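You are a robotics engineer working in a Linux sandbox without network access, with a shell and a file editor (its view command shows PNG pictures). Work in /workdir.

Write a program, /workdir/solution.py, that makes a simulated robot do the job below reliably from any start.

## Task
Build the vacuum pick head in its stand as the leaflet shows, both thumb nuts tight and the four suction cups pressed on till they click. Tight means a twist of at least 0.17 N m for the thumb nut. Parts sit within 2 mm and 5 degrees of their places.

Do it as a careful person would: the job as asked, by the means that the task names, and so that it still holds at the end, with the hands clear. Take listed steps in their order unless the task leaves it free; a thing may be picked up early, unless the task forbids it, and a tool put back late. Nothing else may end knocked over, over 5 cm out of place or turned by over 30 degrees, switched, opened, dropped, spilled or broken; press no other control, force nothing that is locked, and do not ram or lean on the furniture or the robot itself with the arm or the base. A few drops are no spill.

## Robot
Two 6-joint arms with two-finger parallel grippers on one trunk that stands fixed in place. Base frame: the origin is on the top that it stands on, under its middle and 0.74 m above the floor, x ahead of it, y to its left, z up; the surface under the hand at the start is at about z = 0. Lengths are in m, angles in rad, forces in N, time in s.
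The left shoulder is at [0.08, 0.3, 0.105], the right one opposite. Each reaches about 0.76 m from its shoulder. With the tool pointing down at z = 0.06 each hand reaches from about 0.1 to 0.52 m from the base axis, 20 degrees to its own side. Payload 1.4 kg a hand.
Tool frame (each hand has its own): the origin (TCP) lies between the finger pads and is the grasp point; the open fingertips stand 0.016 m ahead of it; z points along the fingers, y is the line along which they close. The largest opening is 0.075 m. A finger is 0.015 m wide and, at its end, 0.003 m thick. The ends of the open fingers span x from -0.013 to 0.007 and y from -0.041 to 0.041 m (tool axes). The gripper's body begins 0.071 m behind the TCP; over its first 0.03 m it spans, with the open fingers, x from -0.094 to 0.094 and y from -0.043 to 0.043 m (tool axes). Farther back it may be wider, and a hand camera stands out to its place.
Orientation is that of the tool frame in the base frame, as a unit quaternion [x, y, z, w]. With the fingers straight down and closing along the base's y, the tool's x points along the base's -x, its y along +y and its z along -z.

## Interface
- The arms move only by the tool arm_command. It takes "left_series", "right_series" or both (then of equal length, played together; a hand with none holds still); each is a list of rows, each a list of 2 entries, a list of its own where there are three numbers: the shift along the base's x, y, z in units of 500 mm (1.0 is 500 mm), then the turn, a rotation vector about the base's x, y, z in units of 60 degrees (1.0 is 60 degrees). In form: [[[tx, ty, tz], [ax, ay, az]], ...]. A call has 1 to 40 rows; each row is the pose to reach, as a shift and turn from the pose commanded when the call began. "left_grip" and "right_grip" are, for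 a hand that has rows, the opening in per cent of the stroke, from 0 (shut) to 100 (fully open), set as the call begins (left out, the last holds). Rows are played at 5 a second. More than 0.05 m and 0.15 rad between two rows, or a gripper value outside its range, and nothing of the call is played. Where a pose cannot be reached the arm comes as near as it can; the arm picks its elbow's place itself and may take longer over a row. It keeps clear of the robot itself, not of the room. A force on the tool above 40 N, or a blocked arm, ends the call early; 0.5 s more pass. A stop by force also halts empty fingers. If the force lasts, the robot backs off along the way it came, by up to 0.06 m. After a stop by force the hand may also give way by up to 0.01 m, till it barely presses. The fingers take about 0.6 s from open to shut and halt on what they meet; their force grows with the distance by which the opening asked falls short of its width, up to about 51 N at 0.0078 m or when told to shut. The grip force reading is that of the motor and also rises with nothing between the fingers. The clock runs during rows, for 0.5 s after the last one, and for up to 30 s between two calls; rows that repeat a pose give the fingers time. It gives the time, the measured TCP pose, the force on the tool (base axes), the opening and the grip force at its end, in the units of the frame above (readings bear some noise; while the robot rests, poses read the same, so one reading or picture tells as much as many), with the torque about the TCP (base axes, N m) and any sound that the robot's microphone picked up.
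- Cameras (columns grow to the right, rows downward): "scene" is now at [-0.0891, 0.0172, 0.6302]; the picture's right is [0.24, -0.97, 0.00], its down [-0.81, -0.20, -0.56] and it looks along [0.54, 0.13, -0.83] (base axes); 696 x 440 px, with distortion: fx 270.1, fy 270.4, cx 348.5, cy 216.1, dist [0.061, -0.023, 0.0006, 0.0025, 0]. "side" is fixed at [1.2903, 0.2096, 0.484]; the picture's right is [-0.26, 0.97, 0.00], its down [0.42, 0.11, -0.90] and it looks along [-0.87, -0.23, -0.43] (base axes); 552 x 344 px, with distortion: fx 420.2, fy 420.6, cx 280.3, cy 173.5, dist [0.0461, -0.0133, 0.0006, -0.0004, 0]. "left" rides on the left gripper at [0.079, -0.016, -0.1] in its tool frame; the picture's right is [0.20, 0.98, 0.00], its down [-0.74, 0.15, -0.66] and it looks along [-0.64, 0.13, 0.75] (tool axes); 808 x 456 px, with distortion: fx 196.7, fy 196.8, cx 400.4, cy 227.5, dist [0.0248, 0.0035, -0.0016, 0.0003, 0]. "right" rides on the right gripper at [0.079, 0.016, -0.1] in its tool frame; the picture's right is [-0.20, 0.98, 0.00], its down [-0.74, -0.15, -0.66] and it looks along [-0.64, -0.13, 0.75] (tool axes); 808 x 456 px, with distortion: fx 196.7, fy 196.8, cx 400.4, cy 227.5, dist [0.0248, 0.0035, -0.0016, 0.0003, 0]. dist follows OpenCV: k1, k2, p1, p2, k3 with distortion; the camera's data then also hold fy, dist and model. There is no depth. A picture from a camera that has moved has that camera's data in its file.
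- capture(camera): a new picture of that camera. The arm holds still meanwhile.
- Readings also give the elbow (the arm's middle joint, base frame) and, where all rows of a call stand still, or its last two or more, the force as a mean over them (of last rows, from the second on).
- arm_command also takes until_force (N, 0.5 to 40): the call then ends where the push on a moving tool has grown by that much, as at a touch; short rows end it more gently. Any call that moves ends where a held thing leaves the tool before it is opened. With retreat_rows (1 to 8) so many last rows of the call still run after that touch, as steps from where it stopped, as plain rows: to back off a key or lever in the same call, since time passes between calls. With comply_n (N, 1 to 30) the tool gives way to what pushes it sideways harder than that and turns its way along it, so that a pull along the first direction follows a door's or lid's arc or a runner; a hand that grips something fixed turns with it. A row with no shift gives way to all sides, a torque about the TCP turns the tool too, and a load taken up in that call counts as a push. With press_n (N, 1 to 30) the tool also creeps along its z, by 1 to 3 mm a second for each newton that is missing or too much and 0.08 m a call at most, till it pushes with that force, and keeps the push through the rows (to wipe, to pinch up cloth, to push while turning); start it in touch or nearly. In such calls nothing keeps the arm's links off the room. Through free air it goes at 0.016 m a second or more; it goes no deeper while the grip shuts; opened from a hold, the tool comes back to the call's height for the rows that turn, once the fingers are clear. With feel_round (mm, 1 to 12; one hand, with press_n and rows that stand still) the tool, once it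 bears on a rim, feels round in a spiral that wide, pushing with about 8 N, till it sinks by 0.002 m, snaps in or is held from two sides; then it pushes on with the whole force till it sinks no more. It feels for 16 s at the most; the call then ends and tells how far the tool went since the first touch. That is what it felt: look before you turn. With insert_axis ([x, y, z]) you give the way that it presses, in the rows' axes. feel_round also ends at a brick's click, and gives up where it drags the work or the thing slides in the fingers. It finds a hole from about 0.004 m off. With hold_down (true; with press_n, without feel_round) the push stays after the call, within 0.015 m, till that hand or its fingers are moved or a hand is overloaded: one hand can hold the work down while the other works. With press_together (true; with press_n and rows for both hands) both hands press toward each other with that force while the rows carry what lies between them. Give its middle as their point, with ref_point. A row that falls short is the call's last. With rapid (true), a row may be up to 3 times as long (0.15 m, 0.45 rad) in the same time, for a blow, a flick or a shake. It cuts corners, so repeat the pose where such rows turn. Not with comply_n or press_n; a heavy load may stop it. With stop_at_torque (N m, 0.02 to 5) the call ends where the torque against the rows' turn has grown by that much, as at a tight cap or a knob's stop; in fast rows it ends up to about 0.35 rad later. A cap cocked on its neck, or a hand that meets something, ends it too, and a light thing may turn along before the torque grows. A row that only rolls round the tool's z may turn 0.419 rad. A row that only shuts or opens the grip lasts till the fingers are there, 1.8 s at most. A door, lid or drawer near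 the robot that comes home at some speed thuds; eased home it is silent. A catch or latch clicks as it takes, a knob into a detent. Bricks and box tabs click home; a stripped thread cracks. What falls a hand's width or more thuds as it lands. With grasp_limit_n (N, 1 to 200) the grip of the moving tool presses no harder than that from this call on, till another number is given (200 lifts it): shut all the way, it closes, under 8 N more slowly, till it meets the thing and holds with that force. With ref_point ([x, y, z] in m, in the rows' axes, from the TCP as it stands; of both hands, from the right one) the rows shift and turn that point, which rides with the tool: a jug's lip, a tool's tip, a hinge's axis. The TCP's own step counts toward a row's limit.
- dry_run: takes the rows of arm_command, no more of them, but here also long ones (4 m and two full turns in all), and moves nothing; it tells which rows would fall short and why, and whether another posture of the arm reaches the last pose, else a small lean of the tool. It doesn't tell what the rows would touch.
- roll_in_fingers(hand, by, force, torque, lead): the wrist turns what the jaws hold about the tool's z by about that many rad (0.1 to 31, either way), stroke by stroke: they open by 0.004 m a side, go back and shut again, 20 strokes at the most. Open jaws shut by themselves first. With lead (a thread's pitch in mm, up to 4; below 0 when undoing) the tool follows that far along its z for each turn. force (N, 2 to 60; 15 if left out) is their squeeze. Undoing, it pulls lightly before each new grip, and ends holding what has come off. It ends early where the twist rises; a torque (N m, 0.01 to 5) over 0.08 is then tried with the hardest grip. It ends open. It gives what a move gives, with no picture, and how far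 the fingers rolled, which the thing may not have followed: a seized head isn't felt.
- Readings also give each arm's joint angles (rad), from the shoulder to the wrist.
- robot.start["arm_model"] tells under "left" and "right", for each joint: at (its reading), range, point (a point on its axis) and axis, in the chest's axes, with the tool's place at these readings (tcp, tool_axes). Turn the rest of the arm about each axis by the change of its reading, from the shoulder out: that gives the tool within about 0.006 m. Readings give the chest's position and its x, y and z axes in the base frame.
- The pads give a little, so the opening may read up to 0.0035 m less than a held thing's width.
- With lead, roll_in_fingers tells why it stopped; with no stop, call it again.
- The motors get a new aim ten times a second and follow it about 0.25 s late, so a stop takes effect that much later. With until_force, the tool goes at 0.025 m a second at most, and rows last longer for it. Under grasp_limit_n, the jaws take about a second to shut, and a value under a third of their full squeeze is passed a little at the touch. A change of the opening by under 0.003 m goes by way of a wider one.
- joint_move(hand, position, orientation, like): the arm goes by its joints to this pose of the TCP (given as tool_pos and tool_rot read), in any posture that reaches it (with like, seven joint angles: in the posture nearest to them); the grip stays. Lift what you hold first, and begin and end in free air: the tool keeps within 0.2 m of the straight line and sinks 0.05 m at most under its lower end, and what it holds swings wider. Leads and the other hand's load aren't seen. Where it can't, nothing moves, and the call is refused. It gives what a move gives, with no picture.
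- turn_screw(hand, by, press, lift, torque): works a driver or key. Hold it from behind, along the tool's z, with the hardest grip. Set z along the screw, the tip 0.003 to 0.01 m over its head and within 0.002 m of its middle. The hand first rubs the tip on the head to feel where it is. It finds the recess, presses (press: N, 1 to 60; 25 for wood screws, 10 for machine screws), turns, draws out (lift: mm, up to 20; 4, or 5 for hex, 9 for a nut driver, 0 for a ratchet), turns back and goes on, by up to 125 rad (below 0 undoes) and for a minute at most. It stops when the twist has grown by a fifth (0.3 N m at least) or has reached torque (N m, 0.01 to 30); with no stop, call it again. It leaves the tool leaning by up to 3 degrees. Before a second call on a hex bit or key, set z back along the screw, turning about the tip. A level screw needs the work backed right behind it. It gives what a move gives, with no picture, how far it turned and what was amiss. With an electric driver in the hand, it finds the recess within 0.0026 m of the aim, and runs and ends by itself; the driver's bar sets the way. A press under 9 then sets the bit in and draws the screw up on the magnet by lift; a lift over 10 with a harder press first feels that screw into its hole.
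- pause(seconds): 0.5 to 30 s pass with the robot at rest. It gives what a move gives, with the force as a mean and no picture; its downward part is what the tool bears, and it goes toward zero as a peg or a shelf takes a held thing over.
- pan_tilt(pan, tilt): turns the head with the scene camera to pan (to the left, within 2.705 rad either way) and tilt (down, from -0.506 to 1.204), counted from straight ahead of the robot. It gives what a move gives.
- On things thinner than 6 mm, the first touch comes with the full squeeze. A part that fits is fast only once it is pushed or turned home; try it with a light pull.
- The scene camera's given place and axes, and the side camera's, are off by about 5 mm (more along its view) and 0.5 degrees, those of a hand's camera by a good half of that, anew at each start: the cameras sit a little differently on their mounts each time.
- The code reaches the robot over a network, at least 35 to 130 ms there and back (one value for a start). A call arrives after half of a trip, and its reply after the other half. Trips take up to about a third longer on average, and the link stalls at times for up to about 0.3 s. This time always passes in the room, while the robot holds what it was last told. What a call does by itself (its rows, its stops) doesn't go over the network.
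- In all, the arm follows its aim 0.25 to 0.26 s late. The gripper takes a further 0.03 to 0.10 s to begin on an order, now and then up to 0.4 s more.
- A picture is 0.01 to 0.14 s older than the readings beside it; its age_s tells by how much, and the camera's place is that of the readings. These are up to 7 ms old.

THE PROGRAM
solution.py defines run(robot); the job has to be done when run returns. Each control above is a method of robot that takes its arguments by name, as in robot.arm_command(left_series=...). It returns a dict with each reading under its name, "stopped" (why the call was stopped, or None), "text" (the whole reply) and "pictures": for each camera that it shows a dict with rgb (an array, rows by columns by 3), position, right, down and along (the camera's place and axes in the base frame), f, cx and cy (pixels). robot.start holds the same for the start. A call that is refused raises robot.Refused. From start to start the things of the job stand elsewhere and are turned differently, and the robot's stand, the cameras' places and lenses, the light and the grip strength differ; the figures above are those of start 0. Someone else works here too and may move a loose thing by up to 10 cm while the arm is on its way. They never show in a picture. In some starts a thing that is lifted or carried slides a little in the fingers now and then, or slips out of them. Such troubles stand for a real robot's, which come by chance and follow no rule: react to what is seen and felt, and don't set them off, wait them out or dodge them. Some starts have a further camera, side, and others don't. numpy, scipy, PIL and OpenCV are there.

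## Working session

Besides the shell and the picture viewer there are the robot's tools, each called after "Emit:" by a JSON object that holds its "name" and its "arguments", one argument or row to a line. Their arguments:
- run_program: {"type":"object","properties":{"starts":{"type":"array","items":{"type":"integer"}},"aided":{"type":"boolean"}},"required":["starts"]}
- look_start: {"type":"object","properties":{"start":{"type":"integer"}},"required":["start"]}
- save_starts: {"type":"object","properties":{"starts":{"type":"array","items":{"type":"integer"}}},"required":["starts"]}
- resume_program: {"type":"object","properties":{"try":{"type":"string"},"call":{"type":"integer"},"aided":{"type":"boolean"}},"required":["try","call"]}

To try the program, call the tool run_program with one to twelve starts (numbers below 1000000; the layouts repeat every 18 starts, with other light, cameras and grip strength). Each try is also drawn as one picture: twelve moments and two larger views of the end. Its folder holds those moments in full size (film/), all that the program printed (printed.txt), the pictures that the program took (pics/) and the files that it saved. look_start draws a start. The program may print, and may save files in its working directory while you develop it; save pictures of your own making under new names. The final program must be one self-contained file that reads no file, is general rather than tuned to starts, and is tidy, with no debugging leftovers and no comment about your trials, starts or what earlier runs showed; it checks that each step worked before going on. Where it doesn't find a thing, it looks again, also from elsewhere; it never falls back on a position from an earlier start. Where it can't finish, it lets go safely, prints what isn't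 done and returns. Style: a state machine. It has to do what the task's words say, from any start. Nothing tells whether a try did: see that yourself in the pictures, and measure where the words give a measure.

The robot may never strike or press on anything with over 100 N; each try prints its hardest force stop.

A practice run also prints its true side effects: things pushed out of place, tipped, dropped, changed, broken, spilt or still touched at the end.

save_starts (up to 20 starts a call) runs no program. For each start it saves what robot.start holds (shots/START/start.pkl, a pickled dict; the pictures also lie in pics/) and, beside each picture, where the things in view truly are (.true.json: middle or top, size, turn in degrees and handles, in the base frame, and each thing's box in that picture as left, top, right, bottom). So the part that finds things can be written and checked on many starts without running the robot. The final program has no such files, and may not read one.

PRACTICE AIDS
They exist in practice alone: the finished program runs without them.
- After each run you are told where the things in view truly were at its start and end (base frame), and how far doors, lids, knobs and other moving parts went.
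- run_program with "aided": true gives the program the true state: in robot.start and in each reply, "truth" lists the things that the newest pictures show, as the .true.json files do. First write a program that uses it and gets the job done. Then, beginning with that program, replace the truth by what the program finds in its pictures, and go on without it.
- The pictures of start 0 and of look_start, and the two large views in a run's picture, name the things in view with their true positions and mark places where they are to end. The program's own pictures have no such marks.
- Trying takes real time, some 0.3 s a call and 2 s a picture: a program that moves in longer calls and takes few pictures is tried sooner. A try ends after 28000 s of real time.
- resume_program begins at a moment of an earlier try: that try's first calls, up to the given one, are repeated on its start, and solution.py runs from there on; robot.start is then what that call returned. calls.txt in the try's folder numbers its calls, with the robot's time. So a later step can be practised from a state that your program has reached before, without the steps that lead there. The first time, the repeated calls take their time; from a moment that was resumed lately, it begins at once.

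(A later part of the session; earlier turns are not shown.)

```bash
cd /workdir/dev; cat p_geom.py p_shape.py p_view.py p_fit.py
```

```text
import cv2
import numpy as np
from scipy.spatial import ConvexHull
from scipy.spatial.transform import Rotation

MM = 0.001
DEG = np.pi / 180
UP = np.array([0.0, 0.0, 1.0])


# ---------------------------------------------------------------- poses

def rot_x(a):
    c, s = np.cos(a), np.sin(a)
    return np.array([[1, 0, 0], [0, c, -s], [0, s, c]])


def rot_y(a):
    c, s = np.cos(a), np.sin(a)
    return np.array([[c, 0, s], [0, 1, 0], [-s, 0, c]])


def rot_z(a):
    c, s = np.cos(a), np.sin(a)
    return np.array([[c, -s, 0], [s, c, 0], [0, 0, 1]])


def rot_of(vector):
    return cv2.Rodrigues(np.array(vector, float))[0]


def vector_of(R):
    return Rotation.from_matrix(R).as_rotvec()


def pose(R=None, p=(0, 0, 0)):
    T = np.eye(4)
    if R is not None:
        T[:3, :3] = R
    T[:3, 3] = p
    return T


def flat_pose(x, y, yaw, z=0.0):
    return pose(rot_z(yaw), (x, y, z))


def small_pose(twist):
    """Pose of a shift (first three numbers) and a rotation vector (last three)."""
    return pose(rot_of(twist[3:]), twist[:3])


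def inverse(T):
    return pose(T[:3, :3].T, -T[:3, :3].T @ T[:3, 3])


def apply(T, points):
    return np.asarray(points, float) @ T[:3, :3].T + T[:3, 3]


def shifted(T, shift):
    return pose(T[:3, :3], T[:3, 3] + shift)


def difference(A, B):
    """Shift and rotation vector, in the outer frame, that take pose B to pose A."""
    return np.r_[A[:3, 3] - B[:3, 3], vector_of(A[:3, :3] @ B[:3, :3].T)]


def yaw_of(T):
    return np.arctan2(T[1, 0], T[0, 0])


def tilt_of(T):
    return np.arccos(np.clip(T[2, 2], -1, 1))


def wrap(angle, period=2 * np.pi):
    return (angle + period / 2) % period - period / 2


def norm(v):
    return float(np.linalg.norm(v))


# ---------------------------------------------------------------- shapes

class Shape:
    """A rigid thing made of boxes and turned bodies; its sizes are given in millimetres."""

    def __init__(self, spacing=3.0):
        self.spacing = spacing * MM
        self.boxes, self.cylinders, self.cones, self.hulls = [], [], [], []
        self.samples = []           # point, tangent and the normals of the two faces that meet there
        self.table = None

    def line(self, a, b, normal=UP, other=UP):
        a, b = np.array(a, float) * MM, np.array(b, float) * MM
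        n = max(1, int(norm(b - a) / self.spacing - 0.27))
        for t in (np.arange(n) + 1) / (n + 1):
            self.samples.append(np.r_[a + t * (b - a), (b - a) / norm(b - a), normal, other])
        return self

    def box(self, lo, hi, edges="top side foot"):
        lo, hi = np.array(lo, float), np.array(hi, float)
        self.boxes.append((lo * MM, hi * MM))
        axes = np.eye(3)
        for k in range(3):
            i, j = (k + 1) % 3, (k + 2) % 3
            for si in (-1, 1):
                for sj in (-1, 1):
                    a = lo.copy()
                    a[i], a[j] = (hi if si > 0 else lo)[i], (hi if sj > 0 else lo)[j]
                    b = a.copy()
                    b[k] = hi[k]
                    if ("side" if k == 2 else "top" if a[2] == hi[2] else "foot") in edges:
                        self.line(a, b, si * axes[i], sj * axes[j])
        return self

    def hull(self, points):
        """A convex body that only serves to hide other things."""
        self.hulls.append(np.unique(ConvexHull(np.array(points) * MM).equations.round(6), axis=0))
        return self

    def ring(self, x, y, z, r, faces=((0, 1), (0, 1))):
        """A level circle; faces holds the (outward, upward) normals of the surfaces that meet in it."""
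        n = max(12, int(2 * np.pi * r * MM / self.spacing * 1.5 + 0.27))
        for a in 2 * np.pi * (np.arange(n) + 0.5) / n:
            out = np.array([np.cos(a), np.sin(a), 0])
            self.samples.append(np.r_[(np.array([x, y, z]) + r * out) * MM, np.cross(UP, out),
                                      faces[0][0] * out + faces[0][1] * UP, faces[1][0] * out + faces[1][1] * UP])
        return self

    def turned(self, x, y, z0, z1, r0, r1=None, rims="top foot"):
        r1 = r0 if r1 is None else r1
        self.cylinders.append(np.array([x, y, z0, z1, min(r0, r1)]) * MM)
        n = max(1, int((z1 - z0) * MM / self.spacing * 1.5 - 0.27))
        for t in (np.arange(n) + 1) / (n + 1):
            self.cones.append([x * MM, y * MM, (z0 + t * (z1 - z0)) * MM, (r0 + t * (r1 - r0)) * MM,
                               (r1 - r0) / (z1 - z0)])
        wall = (z1 - z0, r0 - r1)
        if "top" in rims:
            self.ring(x, y, z1, r1, (wall, (0, 1)))
        if "foot" in rims:
            self.ring(x, y, z0, r0, (wall, (0, -1)))
        return self

    def outline(self, eye):
        """Edge points, their tangents and whether they face an eye at this place (own frame)."""
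        if self.table is None:
            self.table = np.array(self.samples).reshape(-1, 12), np.array(self.cones).reshape(-1, 5)
        samples, cones = self.table
        sight = eye - samples[:, :3]
        points, tangents = [samples[:, :3]], [samples[:, 3:6]]
        facing = [np.maximum((sight * samples[:, 6:9]).sum(1), (sight * samples[:, 9:]).sum(1)) > 0]
        x, y, z, r, slope = cones.T
        cosine = (r + (eye[2] - z) * slope) / np.maximum(np.hypot(eye[0] - x, eye[1] - y), 1e-6)
        for side in (-1, 1):
            a = np.arctan2(eye[1] - y, eye[0] - x) + side * np.arccos(np.clip(cosine, -1, 1))
            points.append(np.c_[x + r * np.cos(a), y + r * np.sin(a), z])
            tangents.append(np.c_[slope * np.cos(a), slope * np.sin(a), np.ones(len(a))])
            facing.append(np.abs(cosine) < 0.95)
        return np.vstack(points), np.vstack(tangents), np.concatenate(facing)

    def hides(self, eye, points, grow):
        """Which points this shape, grown by so much, hides from the eye (own frame)."""
        d = points - eye
        d = np.where(np.abs(d) < 1e-9, 1e-9, d)
        hidden = np.zeros(len(points), bool)
        for lo, hi in self.boxes:
            a, b = (lo - grow - eye) / d, (hi + grow - eye) / d
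            hidden |= np.maximum(np.minimum(a, b).max(1), 0) < np.minimum(np.maximum(a, b).min(1), 1)
        for planes in self.hulls:
            rate = d @ planes[:, :3].T
            at = (grow - planes[:, :3] @ eye - planes[:, 3]) / np.where(np.abs(rate) < 1e-9, 1e-9, rate)
            hidden |= np.where(rate < 0, at, 0).max(1) < np.where(rate < 0, 1, np.minimum(at, 1)).min(1)
        flat = (d[:, :2] ** 2).sum(1)
        for x, y, z0, z1, r in self.cylinders:
            o = eye[:2] - (x, y)
            middle = -(d[:, :2] @ o) / flat
            half = np.sqrt(np.maximum(middle ** 2 - (o @ o - (r + grow) ** 2) / flat, 0))
            a, b = (z0 - grow - eye[2]) / d[:, 2], (z1 + grow - eye[2]) / d[:, 2]
            enter = np.maximum(np.maximum(middle - half, np.minimum(a, b)), 0)
            hidden |= enter < np.minimum(np.minimum(middle + half, np.maximum(a, b)), 1)
        return hidden

    def gaps(self, balls):
        """How far each ball (own frame) stays from this shape."""
        gaps = np.full(len(balls), np.inf)
        for lo, hi in self.boxes:
            out = np.maximum(lo - balls[:, :3], balls[:, :3] - hi)
            gaps = np.minimum(gaps, np.linalg.norm(np.maximum(out, 0), axis=1) + np.minimum(out.max(1), 0))
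        for x, y, z0, z1, r in self.cylinders:
            radial, axial = np.hypot(balls[:, 0] - x, balls[:, 1] - y) - r, np.maximum(z0 - balls[:, 2], balls[:, 2] - z1)
            gaps = np.minimum(gaps, np.hypot(np.maximum(radial, 0), np.maximum(axial, 0)) + np.minimum(np.maximum(radial, axial), 0))
        return gaps - balls[:, 3]

# ---------------------------------------------------------------- pictures

DIRECTIONS = np.array([d / norm(d) for d in np.mgrid[-1:2, -1:2, -1:2].reshape(3, -1).T if d.any()])


class View:
    """One picture with its camera."""

    def __init__(self, picture):
        self.rgb = np.ascontiguousarray(np.asarray(picture["rgb"])[:, :, :3]).astype(np.float32)
        self.height, self.width = self.rgb.shape[:2]
        self.focal = np.array([picture["f"], picture.get("fy", picture["f"])], float)
        self.centre = np.array([picture["cx"], picture["cy"]], float)
        self.dist = np.array(picture.get("dist", np.zeros(5)), float)
        axes = np.column_stack([picture["right"], picture["down"], picture["along"]])
        u, _, vt = np.linalg.svd(axes)
        self.told = pose(u @ vt, picture["position"])
        self.blind = np.zeros((self.height, self.width), np.uint8)
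        soft = cv2.GaussianBlur(self.rgb, (0, 0), 0.6)
        grey = soft.mean(2, keepdims=True)
        self.colours = np.ascontiguousarray((grey + 1.5 * (soft - grey)) / np.sqrt(3), np.float32)
        self.maps = {}

    def project(self, points):
        """Pixels of points in the camera's frame."""
        depth = np.maximum(points[..., 2], 1e-3)
        x, y = np.clip(points[..., 0] / depth, -3, 3), np.clip(points[..., 1] / depth, -3, 3)
        k1, k2, p1, p2, k3 = self.dist
        r2 = x * x + y * y
        rim = np.minimum(r2, 1.2 * ((self.width / 2) ** 2 + (self.height / 2) ** 2) / self.focal[0] ** 2)
        radial = 1 + rim * (k1 + rim * (k2 + rim * k3))
        u = x * radial + 2 * p1 * x * y + p2 * (r2 + 2 * x * x)
        v = y * radial + p1 * (r2 + 2 * y * y) + 2 * p2 * x * y
        return np.stack([u, v], -1) * self.focal + self.centre

    def rays(self, pixels):
        """Lines of sight in the camera's frame, one metre deep."""
        K = np.array([[self.focal[0], 0, self.centre[0]], [0, self.focal[1], self.centre[1]], [0, 0, 1]])
        flat = cv2.undistortPoints(np.array(pixels, float).reshape(-1, 1, 2), K, self.dist).reshape(-1, 2)
        return np.c_[flat, np.ones(len(flat))]

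    def shows(self, points, border=4):
        uv = self.project(points)
        inside = (points[:, 2] > 0.02) & (uv > border).all(1) & (uv < (self.width - border, self.height - border)).all(1)
        at = np.where(inside[:, None], uv, 0).round().astype(int)
        return inside & (self.blind[at[:, 1], at[:, 0]] == 0)

    def hide(self, points, margin):
        """Makes the view blind over the hull of these points (camera frame)."""
        hull = cv2.convexHull(self.project(points).round().astype(np.int32))
        cv2.fillConvexPoly(self.blind, hull, 1)
        if margin:
            cv2.polylines(self.blind, [hull], True, 1, 2 * margin)

    def hide_balls(self, balls):
        """Makes the view blind over these balls (camera frame)."""
        for ball in balls[balls[:, 2] > balls[:, 3] + 0.02]:
            self.hide(ball[:3] + ball[3] * DIRECTIONS, 0)

    def sample(self, image, pixels):
        pixels = np.asarray(pixels, np.float32)
        return cv2.remap(image, pixels[..., 0], pixels[..., 1], cv2.INTER_LINEAR, borderMode=cv2.BORDER_REPLICATE)

    def edges_across(self, pixels, normals, reach):
        """Offsets and strengths of the four clearest edges along each normal."""
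        steps = np.arange(-np.ceil(reach) - 1.5, np.ceil(reach) + 1.6, 0.5)
        line = pixels[:, None] + steps[None, :, None] * normals[:, None]
        along = normals[:, None, ::-1] * (1, -1)
        profile = sum(self.sample(self.colours, line + t * along) for t in (-1, 0, 1)) / 3
        slope = np.linalg.norm(profile[:, 2:] - profile[:, :-2], axis=2)
        slope[:, 1:-1] = (slope[:, :-2] + 2 * slope[:, 1:-1] + slope[:, 2:]) / 4
        left, middle, right = slope[:, :-2], slope[:, 1:-1], slope[:, 2:]
        strength = np.where((middle > left) & (middle >= right), middle, 0)
        offset = steps[2:-2] + 0.25 * (left - right) / np.minimum(left - 2 * middle + right, -1e-6)
        best = np.argsort(-strength, axis=1)[:, :4]
        return np.take_along_axis(offset, best, 1), np.take_along_axis(strength, best, 1)

    def edge_maps(self, blur):
        """For each of eight directions, how clear an edge with that normal lies near each pixel."""
        if blur not in self.maps:
            gx = cv2.Sobel(self.colours, cv2.CV_32F, 1, 0, scale=1 / 8)
            gy = cv2.Sobel(self.colours, cv2.CV_32F, 0, 1, scale=1 / 8)
            xx, xy, yy = (gx * gx).sum(2), (gx * gy).sum(2), (gy * gy).sum(2)
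            size = np.sqrt(xx + yy)
            clear = size ** 2 / (size ** 2 + 30) * size / (cv2.dilate(size, np.ones((5, 5))) + 1e-3)
            angle = np.arctan2(2 * xy, xx - yy)
            layers = [clear * np.maximum(np.cos(angle - k * np.pi / 4), 0) ** 3 for k in range(8)]
            self.maps[blur] = np.stack([cv2.GaussianBlur(m.astype(np.float32), (0, 0), blur) for m in layers])
        return self.maps[blur]


# ---------------------------------------------------------------- fitting shapes to pictures

class Outline:
    """The visible edge points of some shapes in a view, and how they move with the unknowns.

    poses_of(x) gives the pose of every shape in the camera's frame. Only the shapes
    listed in `used` give points; all of them can hide points."""

    def __init__(self, view, shapes, poses_of, x, used, groups):
        self.view, self.poses_of = view, poses_of
        poses = poses_of(x)
        back = [inverse(T) for T in poses]
        own, ahead, owner = [np.zeros((0, 3))], [np.zeros((0, 3))], [np.zeros(0, int)]
        for k in used:
            points, tangents, facing = shapes[k].outline(back[k][:3, 3])
            keep = facing & view.shows(apply(poses[k], points))
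            own.append(points[keep])
            ahead.append(points[keep] + tangents[keep] * shapes[k].spacing)
            owner.append(np.full(keep.sum(), k))
        self.own, self.owner = np.vstack(own), np.concatenate(owner)
        seen = self.in_camera(poses)
        step = view.project(self.in_camera(poses, np.vstack(ahead))) - view.project(seen)
        length = np.linalg.norm(step, axis=1)
        keep = length > 0.15
        group = np.asarray(groups)[self.owner]
        for k, shape in enumerate(shapes):
            grow = np.where(group == groups[k], -0.5 * MM, 1.2 * MM)
            for amount in np.unique(grow):
                some = keep & (grow == amount)
                keep[some] = ~shape.hides(back[k][:3, 3], apply(back[k], seen[some]), amount)
        self.own, self.owner = self.own[keep], self.owner[keep]
        self.normals = step[keep][:, ::-1] * (1, -1) / length[keep, None]
        self.share = np.minimum(length[keep] / 3, 1)

    def in_camera(self, poses, points=None):
        T = np.asarray(poses)[self.owner]
        return np.einsum("nij,nj->ni", T[:, :3, :3], self.own if points is None else points) + T[:, :3, 3]

    def pixels(self, x):
        return self.view.project(self.in_camera(self.poses_of(x)))

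    def slopes(self, x, basis):
        """Pixel shift of each point per unit of each column of the basis."""
        at = self.pixels(x)
        return np.stack([(self.pixels(x + 1e-4 * b) - at) * 1e4 for b in basis.T], -1)


def search_outline(outline, x, basis, rng):
    """Coarse search for the mix of the basis' columns that lays the outline on the picture's edges."""
    view = outline.view
    some = rng.choice(len(outline.own), 260, p=outline.share / outline.share.sum())
    at, slopes = outline.pixels(x)[some], outline.slopes(x, basis)[some]
    layer = (np.arctan2(outline.normals[some, 1], outline.normals[some, 0]) * 8 / np.pi).round().astype(int) % 8
    _, spread, modes = np.linalg.svd(slopes.reshape(-1, slopes.shape[2]) / np.sqrt(len(some)), full_matrices=False)
    modes, spread = modes[spread > 0.3], spread[spread > 0.3]
    if not len(modes):
        return np.zeros(basis.shape[1])
    slopes = (slopes @ modes.T).astype(np.float32)
    best = np.zeros((1, len(modes)))
    stages = [(5.0, np.inf, 5000), (3.0, 4.0, 2500), (3.0, 2.0, 2000), (1.5, 1.5, 2000), (1.5, 0.7, 1500)]
    if spread[0] < 5:
        stages = [(3.0, np.inf, 1500)] + stages[3:]
    for blur, pixels, count in stages:
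        jitter = rng.standard_normal((count, len(modes))) * np.minimum(1.2, pixels / spread)
        tries = np.vstack([best, best[rng.integers(len(best), size=count)] + jitter])
        uv = at + (tries.astype(np.float32) @ slopes.reshape(-1, len(modes)).T).reshape(len(tries), -1, 2) + 0.5
        u, v = np.clip(uv[..., 0], 0, view.width - 1).astype(int), np.clip(uv[..., 1], 0, view.height - 1).astype(int)
        score = view.edge_maps(blur)[layer, v, u].mean(1)
        score = score / max(score.max(), 1e-6) - 0.006 * (tries ** 2).sum(1)
        best = tries[np.argsort(-score)[:40 if blur > 2 else 15]]
    return best[0] @ modes


class Fit:
    """Fits unknowns x, with a prior mean and covariance, so that shapes lie on a view's edges.

    `active` lists the unknowns that the poses depend on; the others follow by their correlation."""

    def __init__(self, view, shapes, poses_of, mean, cov, used=None, groups=None, active=None, seed=0):
        used = range(len(shapes)) if used is None else used
        groups = [0] * len(shapes) if groups is None else groups
        active = np.arange(len(mean)) if active is None else active
        size, axes = np.linalg.eigh(cov[np.ix_(active, active)])
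        full = cov[:, active] @ axes[:, size > 1e-10] / np.sqrt(size[size > 1e-10])
        self.x, self.cov, self.surprise = np.array(mean, float), cov, 0.0
        self.owner, self.share, self.found = np.zeros(0, int), np.zeros(0), np.zeros(0, bool)
        outline = Outline(view, shapes, poses_of, self.x, used, groups)
        if len(outline.own) < 6:
            return
        slopes = outline.slopes(self.x, full)
        _, spread, modes = np.linalg.svd(slopes.reshape(-1, full.shape[1]), full_matrices=False)
        basis = full @ modes[spread > 0.05].T
        if not basis.shape[1]:
            basis = full @ modes[:1].T
        mix = search_outline(outline, self.x, basis, np.random.default_rng(seed))
        information = np.eye(len(mix))
        for reach in (4.0, 2.5, 1.5):
            self.x = mean + basis @ mix
            outline = Outline(view, shapes, poses_of, self.x, used, groups)
            if len(outline.own) < 6:
                return
            self.pixels = outline.pixels(self.x)
            offsets, strengths = view.edges_across(self.pixels, outline.normals, reach + 0.5)
            clear = strengths ** 2 / (strengths ** 2 + 30) * np.sqrt(strengths / (strengths.max(1, keepdims=True) + 1e-6))
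            slopes = np.einsum("nk,nkj->nj", outline.normals, outline.slopes(self.x, basis))
            start, rows = mix.copy(), np.arange(len(offsets))
            for width in reach * np.array([1, 0.85, 0.7, 0.6, 0.6]):
                gaps = offsets - (slopes @ (mix - start))[:, None]
                weights = clear * np.maximum(1 - (gaps / (1.5 * width)) ** 2, 0) ** 2
                pick = weights.argmax(1)
                self.gaps, self.weights = gaps[rows, pick], weights[rows, pick] * outline.share / 0.7 ** 2
                information = np.eye(len(mix)) + (slopes.T * self.weights) @ slopes
                mix = mix + np.linalg.solve(information, slopes.T @ (self.weights * self.gaps) - mix)
        self.x = mean + basis @ mix
        self.cov = cov - basis @ (np.eye(len(mix)) - np.linalg.inv(information)) @ basis.T
        self.surprise = norm(mix)
        self.outline, self.owner, self.share = outline, outline.owner, outline.share
        self.targets = self.pixels + outline.normals * offsets[rows, pick][:, None]
        self.found = (np.abs(self.gaps) < 1.0) & (strengths[rows, pick] > 3.5)

    def support(self, shapes=None):
        """The share of these shapes' visible outline that lies on edges, and how many points that is."""
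        some = np.ones(len(self.owner), bool) if shapes is None else np.isin(self.owner, shapes)
        found = self.share[some & self.found].sum()
        return found / max(self.share[some].sum(), 1e-6), found
```

```bash
cd /workdir/dev; cat p_things.py p_arm.py
```

```text
# ---------------------------------------------------------------- the things of the job (millimetres)

HOLES = (-48, -16, 16, 48)          # stem places along the bar
STUDS = (-88, 88)
STORED = (-75, -25, 25, 75)         # places along the stem block and the peg board
POCKET_FLOOR, BAR_HEIGHT, STUD_HEIGHT = 44, 22, 26
BAR_REST_HEIGHT, PLATE_REST_HEIGHT, BLOCK_HEIGHT, BOARD_HEIGHT = 34, 14, 20, 10
PLATE_HEIGHT, NUT_HEIGHT, CUP_HEIGHT = 8, 16, 22
SPIGOT, FLANGE, STEM_BODY, STEM_TOP = 14, 3, 35, 45


def stand_shape():
    shape = Shape().box((-135, -44.7, 0), (135, 44.7, 7.5), "top foot")
    for k in (-1, 1):
        inner, outer = k * 70.6, k * 111.5
        lo, hi = sorted((inner, outer))
        shape.box((lo, -26.2, 7.5), (hi, 26.2, POCKET_FLOOR), "side foot")
        shape.box((min(k * 105, outer), -26.2, POCKET_FLOOR), (max(k * 105, outer), 26.2, 54), "")
        shape.line((outer, -26.2, 54), (outer, 26.2, 54)).line((inner, -19, 44.3), (inner, 19, 44.3))
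        for side in (-1, 1):
            shape.box((lo, min(side * 20, side * 26.2), POCKET_FLOOR), (hi, max(side * 20, side * 26.2), 54), "")
            shape.line((inner, side * 26.2, 54), (outer, side * 26.2, 54))
    return shape


def bar_shape():
    shape = Shape().box((-103, -18, 0), (103, 18, 21.6)).turned(0, 0, -26, 0, 16.8, rims="foot")
    for x in HOLES:
        shape.ring(x, 0, 21.6, 6.6)
    for x in STUDS:
        shape.turned(x, 0, 21.6, 46.8, 3.8, rims="top")
    return shape


def plate_shape():
    shape = Shape().box((-103, -15, 0), (103, 15, 7.5))
    for x in HOLES + STUDS:
        shape.ring(x, 0, 7.5, 6.5 if x in HOLES else 4.5)
    return shape


def rest_shape(length, width, inner, height):
    shape = Shape().box((-length, -width, 0), (length, width, 3), "top foot")
    return shape.box((-length, -width, 3), (-inner, width, height), "top side") \
                .box((inner, -width, 3), (length, width, height), "top side")


def stem_shape():
    shape = Shape(2).turned(0, 0, 0, FLANGE, 9).turned(0, 0, FLANGE, STEM_BODY, 6, rims="top")
    return shape.turned(0, 0, STEM_BODY, 42, 3.6, rims="").ring(0, 0, STEM_TOP, 1.6).turned(0, 0, -SPIGOT, 0, 5, rims="foot")


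def cup_shape():
    shape = Shape(2).turned(0, 0, 0, 8, 7.3, rims="foot").turned(0, 0, 10.7, 11.7, 9.9, rims="foot")
    return shape.turned(0, 0, 11.7, 21, 9.3, rims="").turned(0, 0, 21, CUP_HEIGHT, 9.7, rims="top")


def nut_shape():
    return Shape(2).turned(0, 0, 6.4, NUT_HEIGHT, 11.8).ring(0, 0, NUT_HEIGHT, 4).turned(0, 0, 0, 6.4, 7.4, rims="foot")


def leaflet_shape():
    """A leaning sheet on an easel; its printed side looks along -y."""
    shape = Shape(8)
    corners = [(-210, -96, 2), (210, -96, 2), (210, 40, 265), (-210, 40, 265)]
    for a, b in zip(corners, corners[1:] + corners[:1]):
        shape.line(a, b, (0, -0.89, 0.46), (0, -0.89, 0.46))
    for k in range(8):
        shape.box((-212, -96 + 17 * k, 0), (212, 100, 33.5 * (k + 1)), "")
    return shape


def gripper_shape(width):
    """The gripper in the tool's frame, with the outline that its own camera sees of the fingers."""
    shape = Shape(2.5).hull([(x, y, z) for x in (-90, 9) for y in (-62, 62) for z in (-60, -100)])
    shape.hull([(x, y, z) for x in (-80, -8) for y in (-36, 36) for z in (-90, -200)])
    tip = [(7, 0, 16), (-3.1, 0, 16), (7, 2, 15.5), (-3.1, 1.5, 15.5), (-15.9, 0, 1.5), (-15.9, 3, 1.5)]
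    knee = [(7.4, 0, -13.4), (7.4, 6.8, -13.4), (-29, 0, -13.4), (-29, 4, -13.4)]
    root = [(7.8, 0, -48.2), (7.8, 21.5, -48.2), (8, 0, -66), (8, 24, -66), (-78, 0, -66), (-78, 24, -66)]
    for side in (-1, 1):
        def spread(points):
            return [(x, side * (y + width / MM / 2), z) for x, y, z in points]
        shape.hull(spread(tip + knee)).hull(spread(knee + root))
        for edge in ([(7, 2, 15), (7.4, 6.8, -13.4), (7.8, 21, -48.2)], [(-3.1, -0.2, 16), (-15.9, -0.3, 1.5), (-50, 1.9, -37)],
                     [(4.7, 0, 16), (5.9, 1.5, 16)]):
            for a, b in zip(spread(edge), spread(edge[1:])):
                shape.line(a, b, (1, 0, 0), (1, 0, 0))
    return shape


SHAPES = {
    "stand": stand_shape(), "bar": bar_shape(), "plate": plate_shape(), "stem": stem_shape(), "cup": cup_shape(),
    "nut": nut_shape(), "leaflet": leaflet_shape(),
    "bar rest": rest_shape(85, 30, 65, BAR_REST_HEIGHT), "plate rest": rest_shape(75, 25, 65, PLATE_REST_HEIGHT),
    "block": Shape().box((-100, -20, 0), (100, 20, BLOCK_HEIGHT - 0.4)),
    "board": Shape().box((-100, -20, 0), (100, 20, BOARD_HEIGHT - 0.4)),
}

# What lies on each thing at the start: kind, place along it, height.
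LOADS = {
    "stand": [], "leaflet": [], "nut": [],
    "bar rest": [("bar", 0, BAR_REST_HEIGHT)],
    "plate rest": [("plate", 0, PLATE_REST_HEIGHT)],
    "block": [("stem", x, BLOCK_HEIGHT) for x in STORED],
    "board": [("cup", x, BOARD_HEIGHT) for x in STORED],
}


def place(x, z):
    return pose(p=(x * MM, 0, z * MM))


# ---------------------------------------------------------------- the arms' geometry

SIDE = {"left": -1, "right": 1}
LOW = np.array([-2.583, -1.536, 0.035, -1.536, 0.035, -2.059])
HIGH = np.array([3.019, 2.059, 3.054, 1.536, 3.107, 2.059])
UPPER_ARM, FOREARM, WRIST = 0.264, np.array([0.245, 0, 0.06]), 0.074
TCP_FROM_WRIST = np.array([0.044, 0, 0.1663])
FLANGE_AXES = np.array([[0, 0, 1.0], [0, 1, 0], [-1, 0, 0]])
STROKE = 0.075


def base_of(side):
    return np.array([0.06, -0.3 * SIDE[side], 0.0])


def chain(side, q):
    """Shoulder, elbow, wrist joint, wrist centre and the tool's pose at these joint angles."""
    s = SIDE[side]
    R = rot_z(s * q[0])
    shoulder = base_of(side) + R @ (0.02, 0, 0.105)
    R = R @ rot_y(q[1])
    elbow = shoulder + R[:, 2] * UPPER_ARM
    R = R @ rot_y(q[2] - np.pi / 2)
    wrist = elbow + R @ FOREARM
    R = R @ rot_y(q[3])
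    centre = wrist + R[:, 0] * WRIST
    R = R @ rot_z(-s * (q[4] - np.pi / 2)) @ rot_x(s * q[5]) @ FLANGE_AXES
    return shoulder, elbow, wrist, centre, pose(R, centre + R @ TCP_FROM_WRIST)


def forward(side, q):
    return chain(side, q)[-1]


def joints_for(side, T, margin=0.0):
    """Joint angles that give this tool pose and keep so far from their limits, or None."""
    s = SIDE[side]
    centre = T[:3, 3] - T[:3, :3] @ TCP_FROM_WRIST - base_of(side) - (0, 0, 0.105)
    yaw = np.arctan2(centre[1], centre[0])
    M = rot_z(-yaw) @ T[:3, :3] @ FLANGE_AXES.T
    dip = np.arctan2(-M[2, 0], M[0, 0])
    out, up = np.hypot(centre[0], centre[1]) - 0.02 - WRIST * np.cos(dip), centre[2] + WRIST * np.sin(dip)
    fore = norm(FOREARM)
    cosine = (out ** 2 + up ** 2 - UPPER_ARM ** 2 - fore ** 2) / (2 * UPPER_ARM * fore)
    if abs(cosine) > 0.999:
        return None
    bend = np.arccos(cosine)
    q1 = np.arctan2(out, up) - np.arctan2(fore * np.sin(bend), UPPER_ARM + fore * np.cos(bend))
    q2 = bend + np.arctan2(FOREARM[2], FOREARM[0])
    q = np.array([s * yaw, q1, q2, wrap(dip - q1 - q2 + np.pi / 2), np.pi / 2 - s * np.arcsin(np.clip(M[1, 0], -1, 1)),
                  s * np.arctan2(-M[1, 2], M[1, 1])])
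    return q if (q > LOW + margin).all() and (q < HIGH - margin).all() and bend > 3 * margin else None


def jacobian(side, q):
    T = forward(side, q)
    return np.column_stack([difference(forward(side, q + 1e-5 * e), T) * 1e5 for e in np.eye(6)])


def tool_axes(yaw, pitch):
    """Fingers that close level and lean from straight down by the pitch, in the direction of the yaw."""
    return rot_z(yaw) @ rot_y(-pitch) @ np.diag([-1.0, 1, -1])


def camera_mount(side):
    s = SIDE[side]
    u, _, vt = np.linalg.svd([[-0.2029 * s, -0.7386, -0.6429], [0.9792, -0.153 * s, -0.1333 * s], [0, -0.6566, 0.7542]])
    return pose(u @ vt, (0.0788, 0.0163 * s, -0.1002))


# Balls (x, y, z, radius in millimetres) that fill a finger, with y from its pad, and the rest of the gripper.
FINGER_BALLS = MM * np.array([
    (5.5, 1, 14.5, 1.5), (-2, 1, 14.5, 1.5), (4.5, 2, 6, 2.5), (-2, 2, 6, 2), (-9, 2, 6, 2), (4, 3, -4, 3), (-7, 3, -4, 3),
    (-18, 2.5, -4, 2.5), (3.5, 4, -15, 4), (-11, 4, -15, 4), (-26, 3, -15, 3), (1, 7, -30, 7), (-18, 6, -30, 6),
    (-38, 5, -30, 5), (-3, 11, -48, 11), (-25, 10, -48, 10), (-52, 8, -48, 8), (-4, 12, -64, 12), (-35, 12, -64, 12),
    (-68, 12, -64, 12)])
BODY_BALLS = MM * np.array(
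    [(x, y, -80, 18) for x in (-74, -42, -9) for y in (-28, 0, 28)] + [(-44, 0, z, 34) for z in (-112, -140, -168)]
    + [(5, 3, -112, 8), (25, 7, -110, 8), (45, 10, -108, 8), (63, 13, -106, 8), (84, 17, -106, 16)])


def gripper_balls(side, width):
    fingers = FINGER_BALLS + (0, width / 2, 0, 0)
    return np.vstack([fingers, fingers * (1, -1, 1, 1), BODY_BALLS * (1, SIDE[side], 1, 1)])


def balls_along(a, b, radius, count):
    return np.c_[np.linspace(a, b, count), np.full(count, radius)]


def moved_balls(T, balls):
    return np.c_[apply(T, balls[:, :3]), balls[:, 3]]


def arm_balls(side, q, width):
    """Balls that fill the foot and upper arm, the forearm, and the gripper."""
    shoulder, elbow, wrist, centre, T = chain(side, q)
    foot = balls_along(base_of(side) + 0.02 * UP, base_of(side) + 0.09 * UP, 0.045, 3)
    upper = np.vstack([foot, balls_along(shoulder, elbow, 0.04, 7)])
    fore = np.vstack([balls_along(elbow, wrist, 0.045, 7), balls_along(wrist, centre, 0.038, 3)])
    return upper, fore, moved_balls(T, gripper_balls(side, width))


MAST_BALLS = np.vstack([balls_along((0, 0, 0), (0, 0, 0.02), 0.05, 2), balls_along((0, 0, 0.03), (-0.16, 0, 0.55), 0.028, 16)])


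def gap_between(balls, others):
    distance = np.linalg.norm(balls[:, None, :3] - others[None, :, :3], axis=2)
    return (distance - balls[:, 3:] - others[:, 3]).min()
```

```bash
cd /workdir/dev; cat p_survey.py p_world.py
```

```text
# ---------------------------------------------------------------- finding things in the head camera's picture

CELL = 0.004
GRID_X, GRID_Y = np.arange(-0.2, 1.05, CELL), np.arange(-0.7, 0.85, CELL)


def patch(x0, x1, y0, y1):
    return np.mgrid[x0:x1 + 0.1:2.0, y0:y1 + 0.1:2.0].reshape(2, -1).T


def frame(length, width):
    points = patch(-length, length, -width, width)
    return points[(np.abs(points) > (length - 5, width - 5)).any(1)]


def spots(places, length, width):
    return np.vstack([patch(x - length, x + length, -width, width) for x in places])


# The look of each thing: points (mm), their height, the colour expected there and its weight.
LOOKS = {
    "leaflet": [(patch(-200, 200, -88, -78), 27, "pale", 1), (patch(-200, 200, -32, -22), 133, "pale", 1),
                (patch(-200, 200, 24, 34), 243, "pale", 1), (patch(-200, 200, -125, -108), 0, "pale", -1.5),
                (patch(-200, 200, 50, 60), 290, "pale", -1), (spots((-230, 230), 8, 6) + (0, -60), 70, "pale", -1)],
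    "stand": [(spots((-91, 91), 16, 22), 50, "dark", 2), (patch(-30, 30, -20, 20), 8, "dark", -0.5),
              (frame(131, 41), 8, "green", -1), (frame(148, 58), 0, "green", 1)],
    "plate rest": [(frame(100, 13), 21, "orange", 2), (frame(114, 27), 21, "orange", -1)],
    "board": [(spots(STORED, 5, 5), 25, "blue", 2), (frame(97, 17), 10, "pale", 1), (frame(114, 34), 0, "green", 1),
              (spots((-50, 0, 50), 3, 3), 25, "blue", -0.5)],
    "block": [(frame(97, 17), 20, "pale", 2), (frame(118, 38), 10, "green", 1.5), (spots(STORED, 5, 5), 35, "blue", -0.7)],
    "bar rest": [(frame(100, 15), 56, "green", -1), (frame(100, 15), 56, "dark", -0.5), (frame(100, 15), 56, "orange", -0.5),
                 (frame(82, 27), 15, "green", -1), (frame(125, 50), 30, "green", 1.5)],
    "nut": [(frame(9, 9), 12, "brass", 2), (frame(24, 24), 6, "green", 1), (frame(24, 24), 6, "brass", -1)],
}


def colour_maps(view):
    """How much each pixel is (1) or isn't (-1) of each colour; 0 where the view is blind."""
    red, green, blue = np.log(cv2.GaussianBlur(view.rgb, (0, 0), 0.6) + 8).transpose(2, 0, 1)
    warm, cold = red - green, blue - green
    table = (warm < -0.12) & (cold < 0.03) & (view.blind == 0)
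    if table.sum() < 100:
        table = view.blind == 0
    light = (red + green + blue) / 3
    light = light - np.median(light[table])
    off_table = warm - 0.55 * np.median(warm[table])
    levels = {"green": np.minimum(-off_table, 0.12 - cold) / 0.05, "orange": (warm - 0.33) / 0.1,
              "blue": np.minimum(cold - 0.33, -warm + 0.05) / 0.1,
              "brass": np.minimum(np.minimum(warm - cold - 0.3, 0.42 - warm), warm + 0.12) / 0.08,
              "dark": np.minimum(-light - 0.2, 0.3 - cold) / 0.15,
              "pale": np.minimum(np.minimum(light + 0.1, off_table), 0.3 - np.abs(warm - cold)) / 0.08}
    return {name: np.where(view.blind == 0, np.clip(level, -1, 1), 0).astype(np.float32) for name, level in levels.items()}


class Overview:
    """The head camera's picture, laid flat on the table at whatever height is asked for."""

    def __init__(self, view, camera):
        self.view, self.camera, self.pixels = view, camera, {}
        self.colours = colour_maps(view)

    def flat(self, colour, height):
        if height not in self.pixels:
            x, y = np.meshgrid(GRID_X, GRID_Y, indexing="ij")
            points = apply(inverse(self.camera), np.stack([x, y, np.full(x.shape, height * MM)], -1))
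            self.pixels[height] = np.where(points[..., 2:] > 0.05, self.view.project(points), -9).astype(np.float32)
        return cv2.remap(self.colours[colour], self.pixels[height], None, cv2.INTER_LINEAR)

    def candidates(self, kind, count):
        """The places (score, x, y, yaw) that look most like this kind of thing."""
        probes = LOOKS[kind]
        maps = [self.flat(colour, height) for _, height, colour, _ in probes]
        size = int(max(np.linalg.norm(points, axis=1).max() for points, *_ in probes) * MM / CELL) + 2
        yaws = [0.0] if kind == "nut" else np.arange(0, 360 if kind == "leaflet" else 180, 6) * DEG
        best, best_yaw = np.full(maps[0].shape, -9.0), np.zeros(maps[0].shape)
        for yaw in yaws:
            score = 0
            for (points, _, _, weight), image in zip(probes, maps):
                kernel = np.zeros((2 * size + 1,) * 2, np.float32)
                cells = (points @ rot_z(yaw)[:2, :2].T * MM / CELL).round().astype(int) + size
                np.add.at(kernel, tuple(cells.T), weight / len(cells))
                score = score + cv2.filter2D(image, -1, kernel, borderType=cv2.BORDER_CONSTANT)
            best_yaw[score > best] = yaw
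            best = np.maximum(best, score)
        found = []
        for _ in range(count):
            i, j = np.unravel_index(best.argmax(), best.shape)
            found.append((best[i, j] / sum(abs(p[3]) for p in probes), GRID_X[i], GRID_Y[j], best_yaw[i, j]))
            cv2.circle(best, (int(j), int(i)), 6 if kind == "nut" else 15, -9, -1)
        return found

    def refine(self, kind, x, y, yaw):
        """Lays the thing's outline on the picture; gives its place and the share of the outline found."""
        items = [(kind, pose())] + [(load, place(along, z)) for load, along, z in LOADS[kind]]
        back = inverse(self.camera)
        spread = (0.015, 0.015, 0.06) if kind == "leaflet" else (0.006, 0.006, 0.05 * (kind != "nut"))
        fit = Fit(self.view, [SHAPES[k] for k, _ in items], lambda v: [back @ flat_pose(*v) @ T for _, T in items],
                  np.array([x, y, yaw]), np.diag(np.square(spread)))
        return fit.x, fit.support()[0]

    def cover(self, kind, T):
        """Takes a thing that has been found out of the search for the others."""
        solids = [(kind, T)] + [(load, T @ place(along, z)) for load, along, z in LOADS[kind]]
        for name, at in solids:
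            for lo, hi in SHAPES[name].boxes:
                corners = np.array(np.meshgrid(*zip(lo, hi))).reshape(3, -1).T
                self.view.hide(apply(inverse(self.camera) @ at, corners), 0)
        for image in self.colours.values():
            image[self.view.blind > 0] = 0


# ---------------------------------------------------------------- what is believed about the world

def spread_of(shift, turn, height=None, tilt=None):
    """Standard deviations of a pose's six errors, from millimetres and degrees."""
    height, tilt = shift if height is None else height, turn if tilt is None else tilt
    return np.array([shift * MM, shift * MM, height * MM, tilt * DEG, tilt * DEG, turn * DEG])


class Belief:
    """Mean and covariance of all the small errors: those of the arms, the cameras and the things' places."""

    def __init__(self):
        self.x, self.cov = np.zeros(0), np.zeros((0, 0))

    def add(self, spread):
        slot = len(self.x) + np.arange(len(spread))
        self.x, self.cov = np.pad(self.x, (0, len(spread))), np.pad(self.cov, (0, len(spread)))
        self.loosen(slot, spread)
        return slot

    def loosen(self, slot, spread):
        self.cov[slot, slot] += np.square(spread)

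    def fade(self, slot, keep, spread):
        """Keeps only this share of what is known of these errors, whose usual size is the spread."""
        self.x[slot] *= keep
        self.cov[slot, :] *= keep
        self.cov[:, slot] *= keep
        self.loosen(slot, np.sqrt(1 - keep ** 2) * np.asarray(spread))


class Thing:
    """A thing that stands on the table (no parent), lies on another thing or is held by a hand."""

    def __init__(self, belief, kind, parent, local, spread):
        self.belief, self.kind, self.slot = belief, kind, belief.add(np.zeros(6))
        self.put(parent, local, spread)

    @property
    def shape(self):
        return SHAPES[self.kind]

    def put(self, parent, local, spread):
        self.parent, self.local = parent, local
        self.belief.fade(self.slot, 0, spread)

    def pose_on_parent(self, x=None):
        return self.local @ small_pose((self.belief.x if x is None else x)[self.slot])

    def pose(self, x=None):
        local = self.pose_on_parent(x)
        return local if self.parent is None else self.parent.pose(x) @ local

    def root(self):
        return self.parent.root() if isinstance(self.parent, Thing) else self

    def balls(self):
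        """Balls that fill the thing, in its own frame."""
        balls = [(x, y, z, r) for x, y, z0, z1, r in self.shape.cylinders for z in np.linspace(min(z0 + r, z1), max(z1 - r, z0), 3)]
        for lo, hi in self.shape.boxes:
            r = min(hi - lo) / 2
            balls += [(x, y, lo[2] + r, r) for x in np.linspace(lo[0] + r, hi[0] - r, 12) for y in (lo[1] + r, hi[1] - r)]
        return np.array(balls)


class World:
    """The things and the hands, and what the pictures tell about their places."""

    def __init__(self, robot):
        self.robot, self.belief, self.things = robot, Belief(), []
        self.reply = robot.start
        self.hands = {side: Hand(self, side) for side in SIDE}

    def all(self, kind):
        return [thing for thing in self.things if thing.kind == kind]

    def one(self, kind):
        return next(iter(self.all(kind)), None)

    def add(self, kind, parent, local, spread):
        self.things.append(Thing(self.belief, kind, parent, local, spread))
        return self.things[-1]

    def other(self, hand):
        return self.hands["left" if hand.side == "right" else "right"]

    def call(self, name, **arguments):
        self.reply = getattr(self.robot, name)(**arguments)
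        for hand in self.hands.values():
            hand.read(self.reply)
        return self.reply

    def view(self, camera):
        return View(self.robot.capture(camera=camera)["pictures"][camera])

    def hide_robot(self, view, camera, but=None):
        for hand in self.hands.values():
            balls = arm_balls(hand.side, hand.q, hand.width)
            view.hide_balls(moved_balls(inverse(camera), balls[0] if hand is but else np.vstack(balls)))
        view.hide_balls(moved_balls(inverse(camera), MAST_BALLS))

    def look(self, hand):
        """Takes a picture with the hand's camera and corrects the belief by it."""
        view = self.view(hand.side)
        hand.read_camera(view)
        self.hide_robot(view, hand.camera(), but=hand)
        return Sight(self, hand, view)

    def solids(self, but=()):
        """The things that stand still, for working out clearances."""
        return [(thing.shape, inverse(thing.pose()), 0.3 if thing.kind == "leaflet" else 0.15)
                for thing in self.things if thing not in but and not isinstance(thing.parent, Hand)]


class Sight:
    """One picture of a hand's camera, fitted to the things near it."""

    def __init__(self, world, hand, view):
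        self.view, belief = view, world.belief
        eye = hand.camera()[:3, 3]
        self.things = [t for t in world.things if norm(t.pose()[:3, 3] - eye) < 0.5 and t.parent is not world.other(hand)]
        shapes = [thing.shape for thing in self.things] + [gripper_shape(hand.width)]
        used = [k for k, thing in enumerate(self.things) if thing.kind != "leaflet"]
        groups = [world.things.index(thing.root()) for thing in self.things] + [-1]
        slots = [hand.slots]
        for thing in self.things:
            while isinstance(thing, Thing):
                slots.append(thing.slot)
                thing = thing.parent

        def poses_of(x):
            tool = inverse(hand.mount(x))
            known = {hand: tool, None: tool @ inverse(hand.pose(x))}

            def seen(thing):
                if thing not in known:
                    known[thing] = seen(thing.parent) @ thing.pose_on_parent(x)
                return known[thing]
            return [seen(thing) for thing in self.things] + [tool]

        self.fit = Fit(view, shapes, poses_of, belief.x, belief.cov, used, groups, np.unique(np.concatenate(slots)))
        belief.x, belief.cov = self.fit.x, self.fit.cov

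    def support(self, *things):
        """The share of these things' outline that was found, and the number of points in view."""
        share, found = self.fit.support([k for k, thing in enumerate(self.things) if thing in things])
        return share, found / max(share, 1e-6)
```

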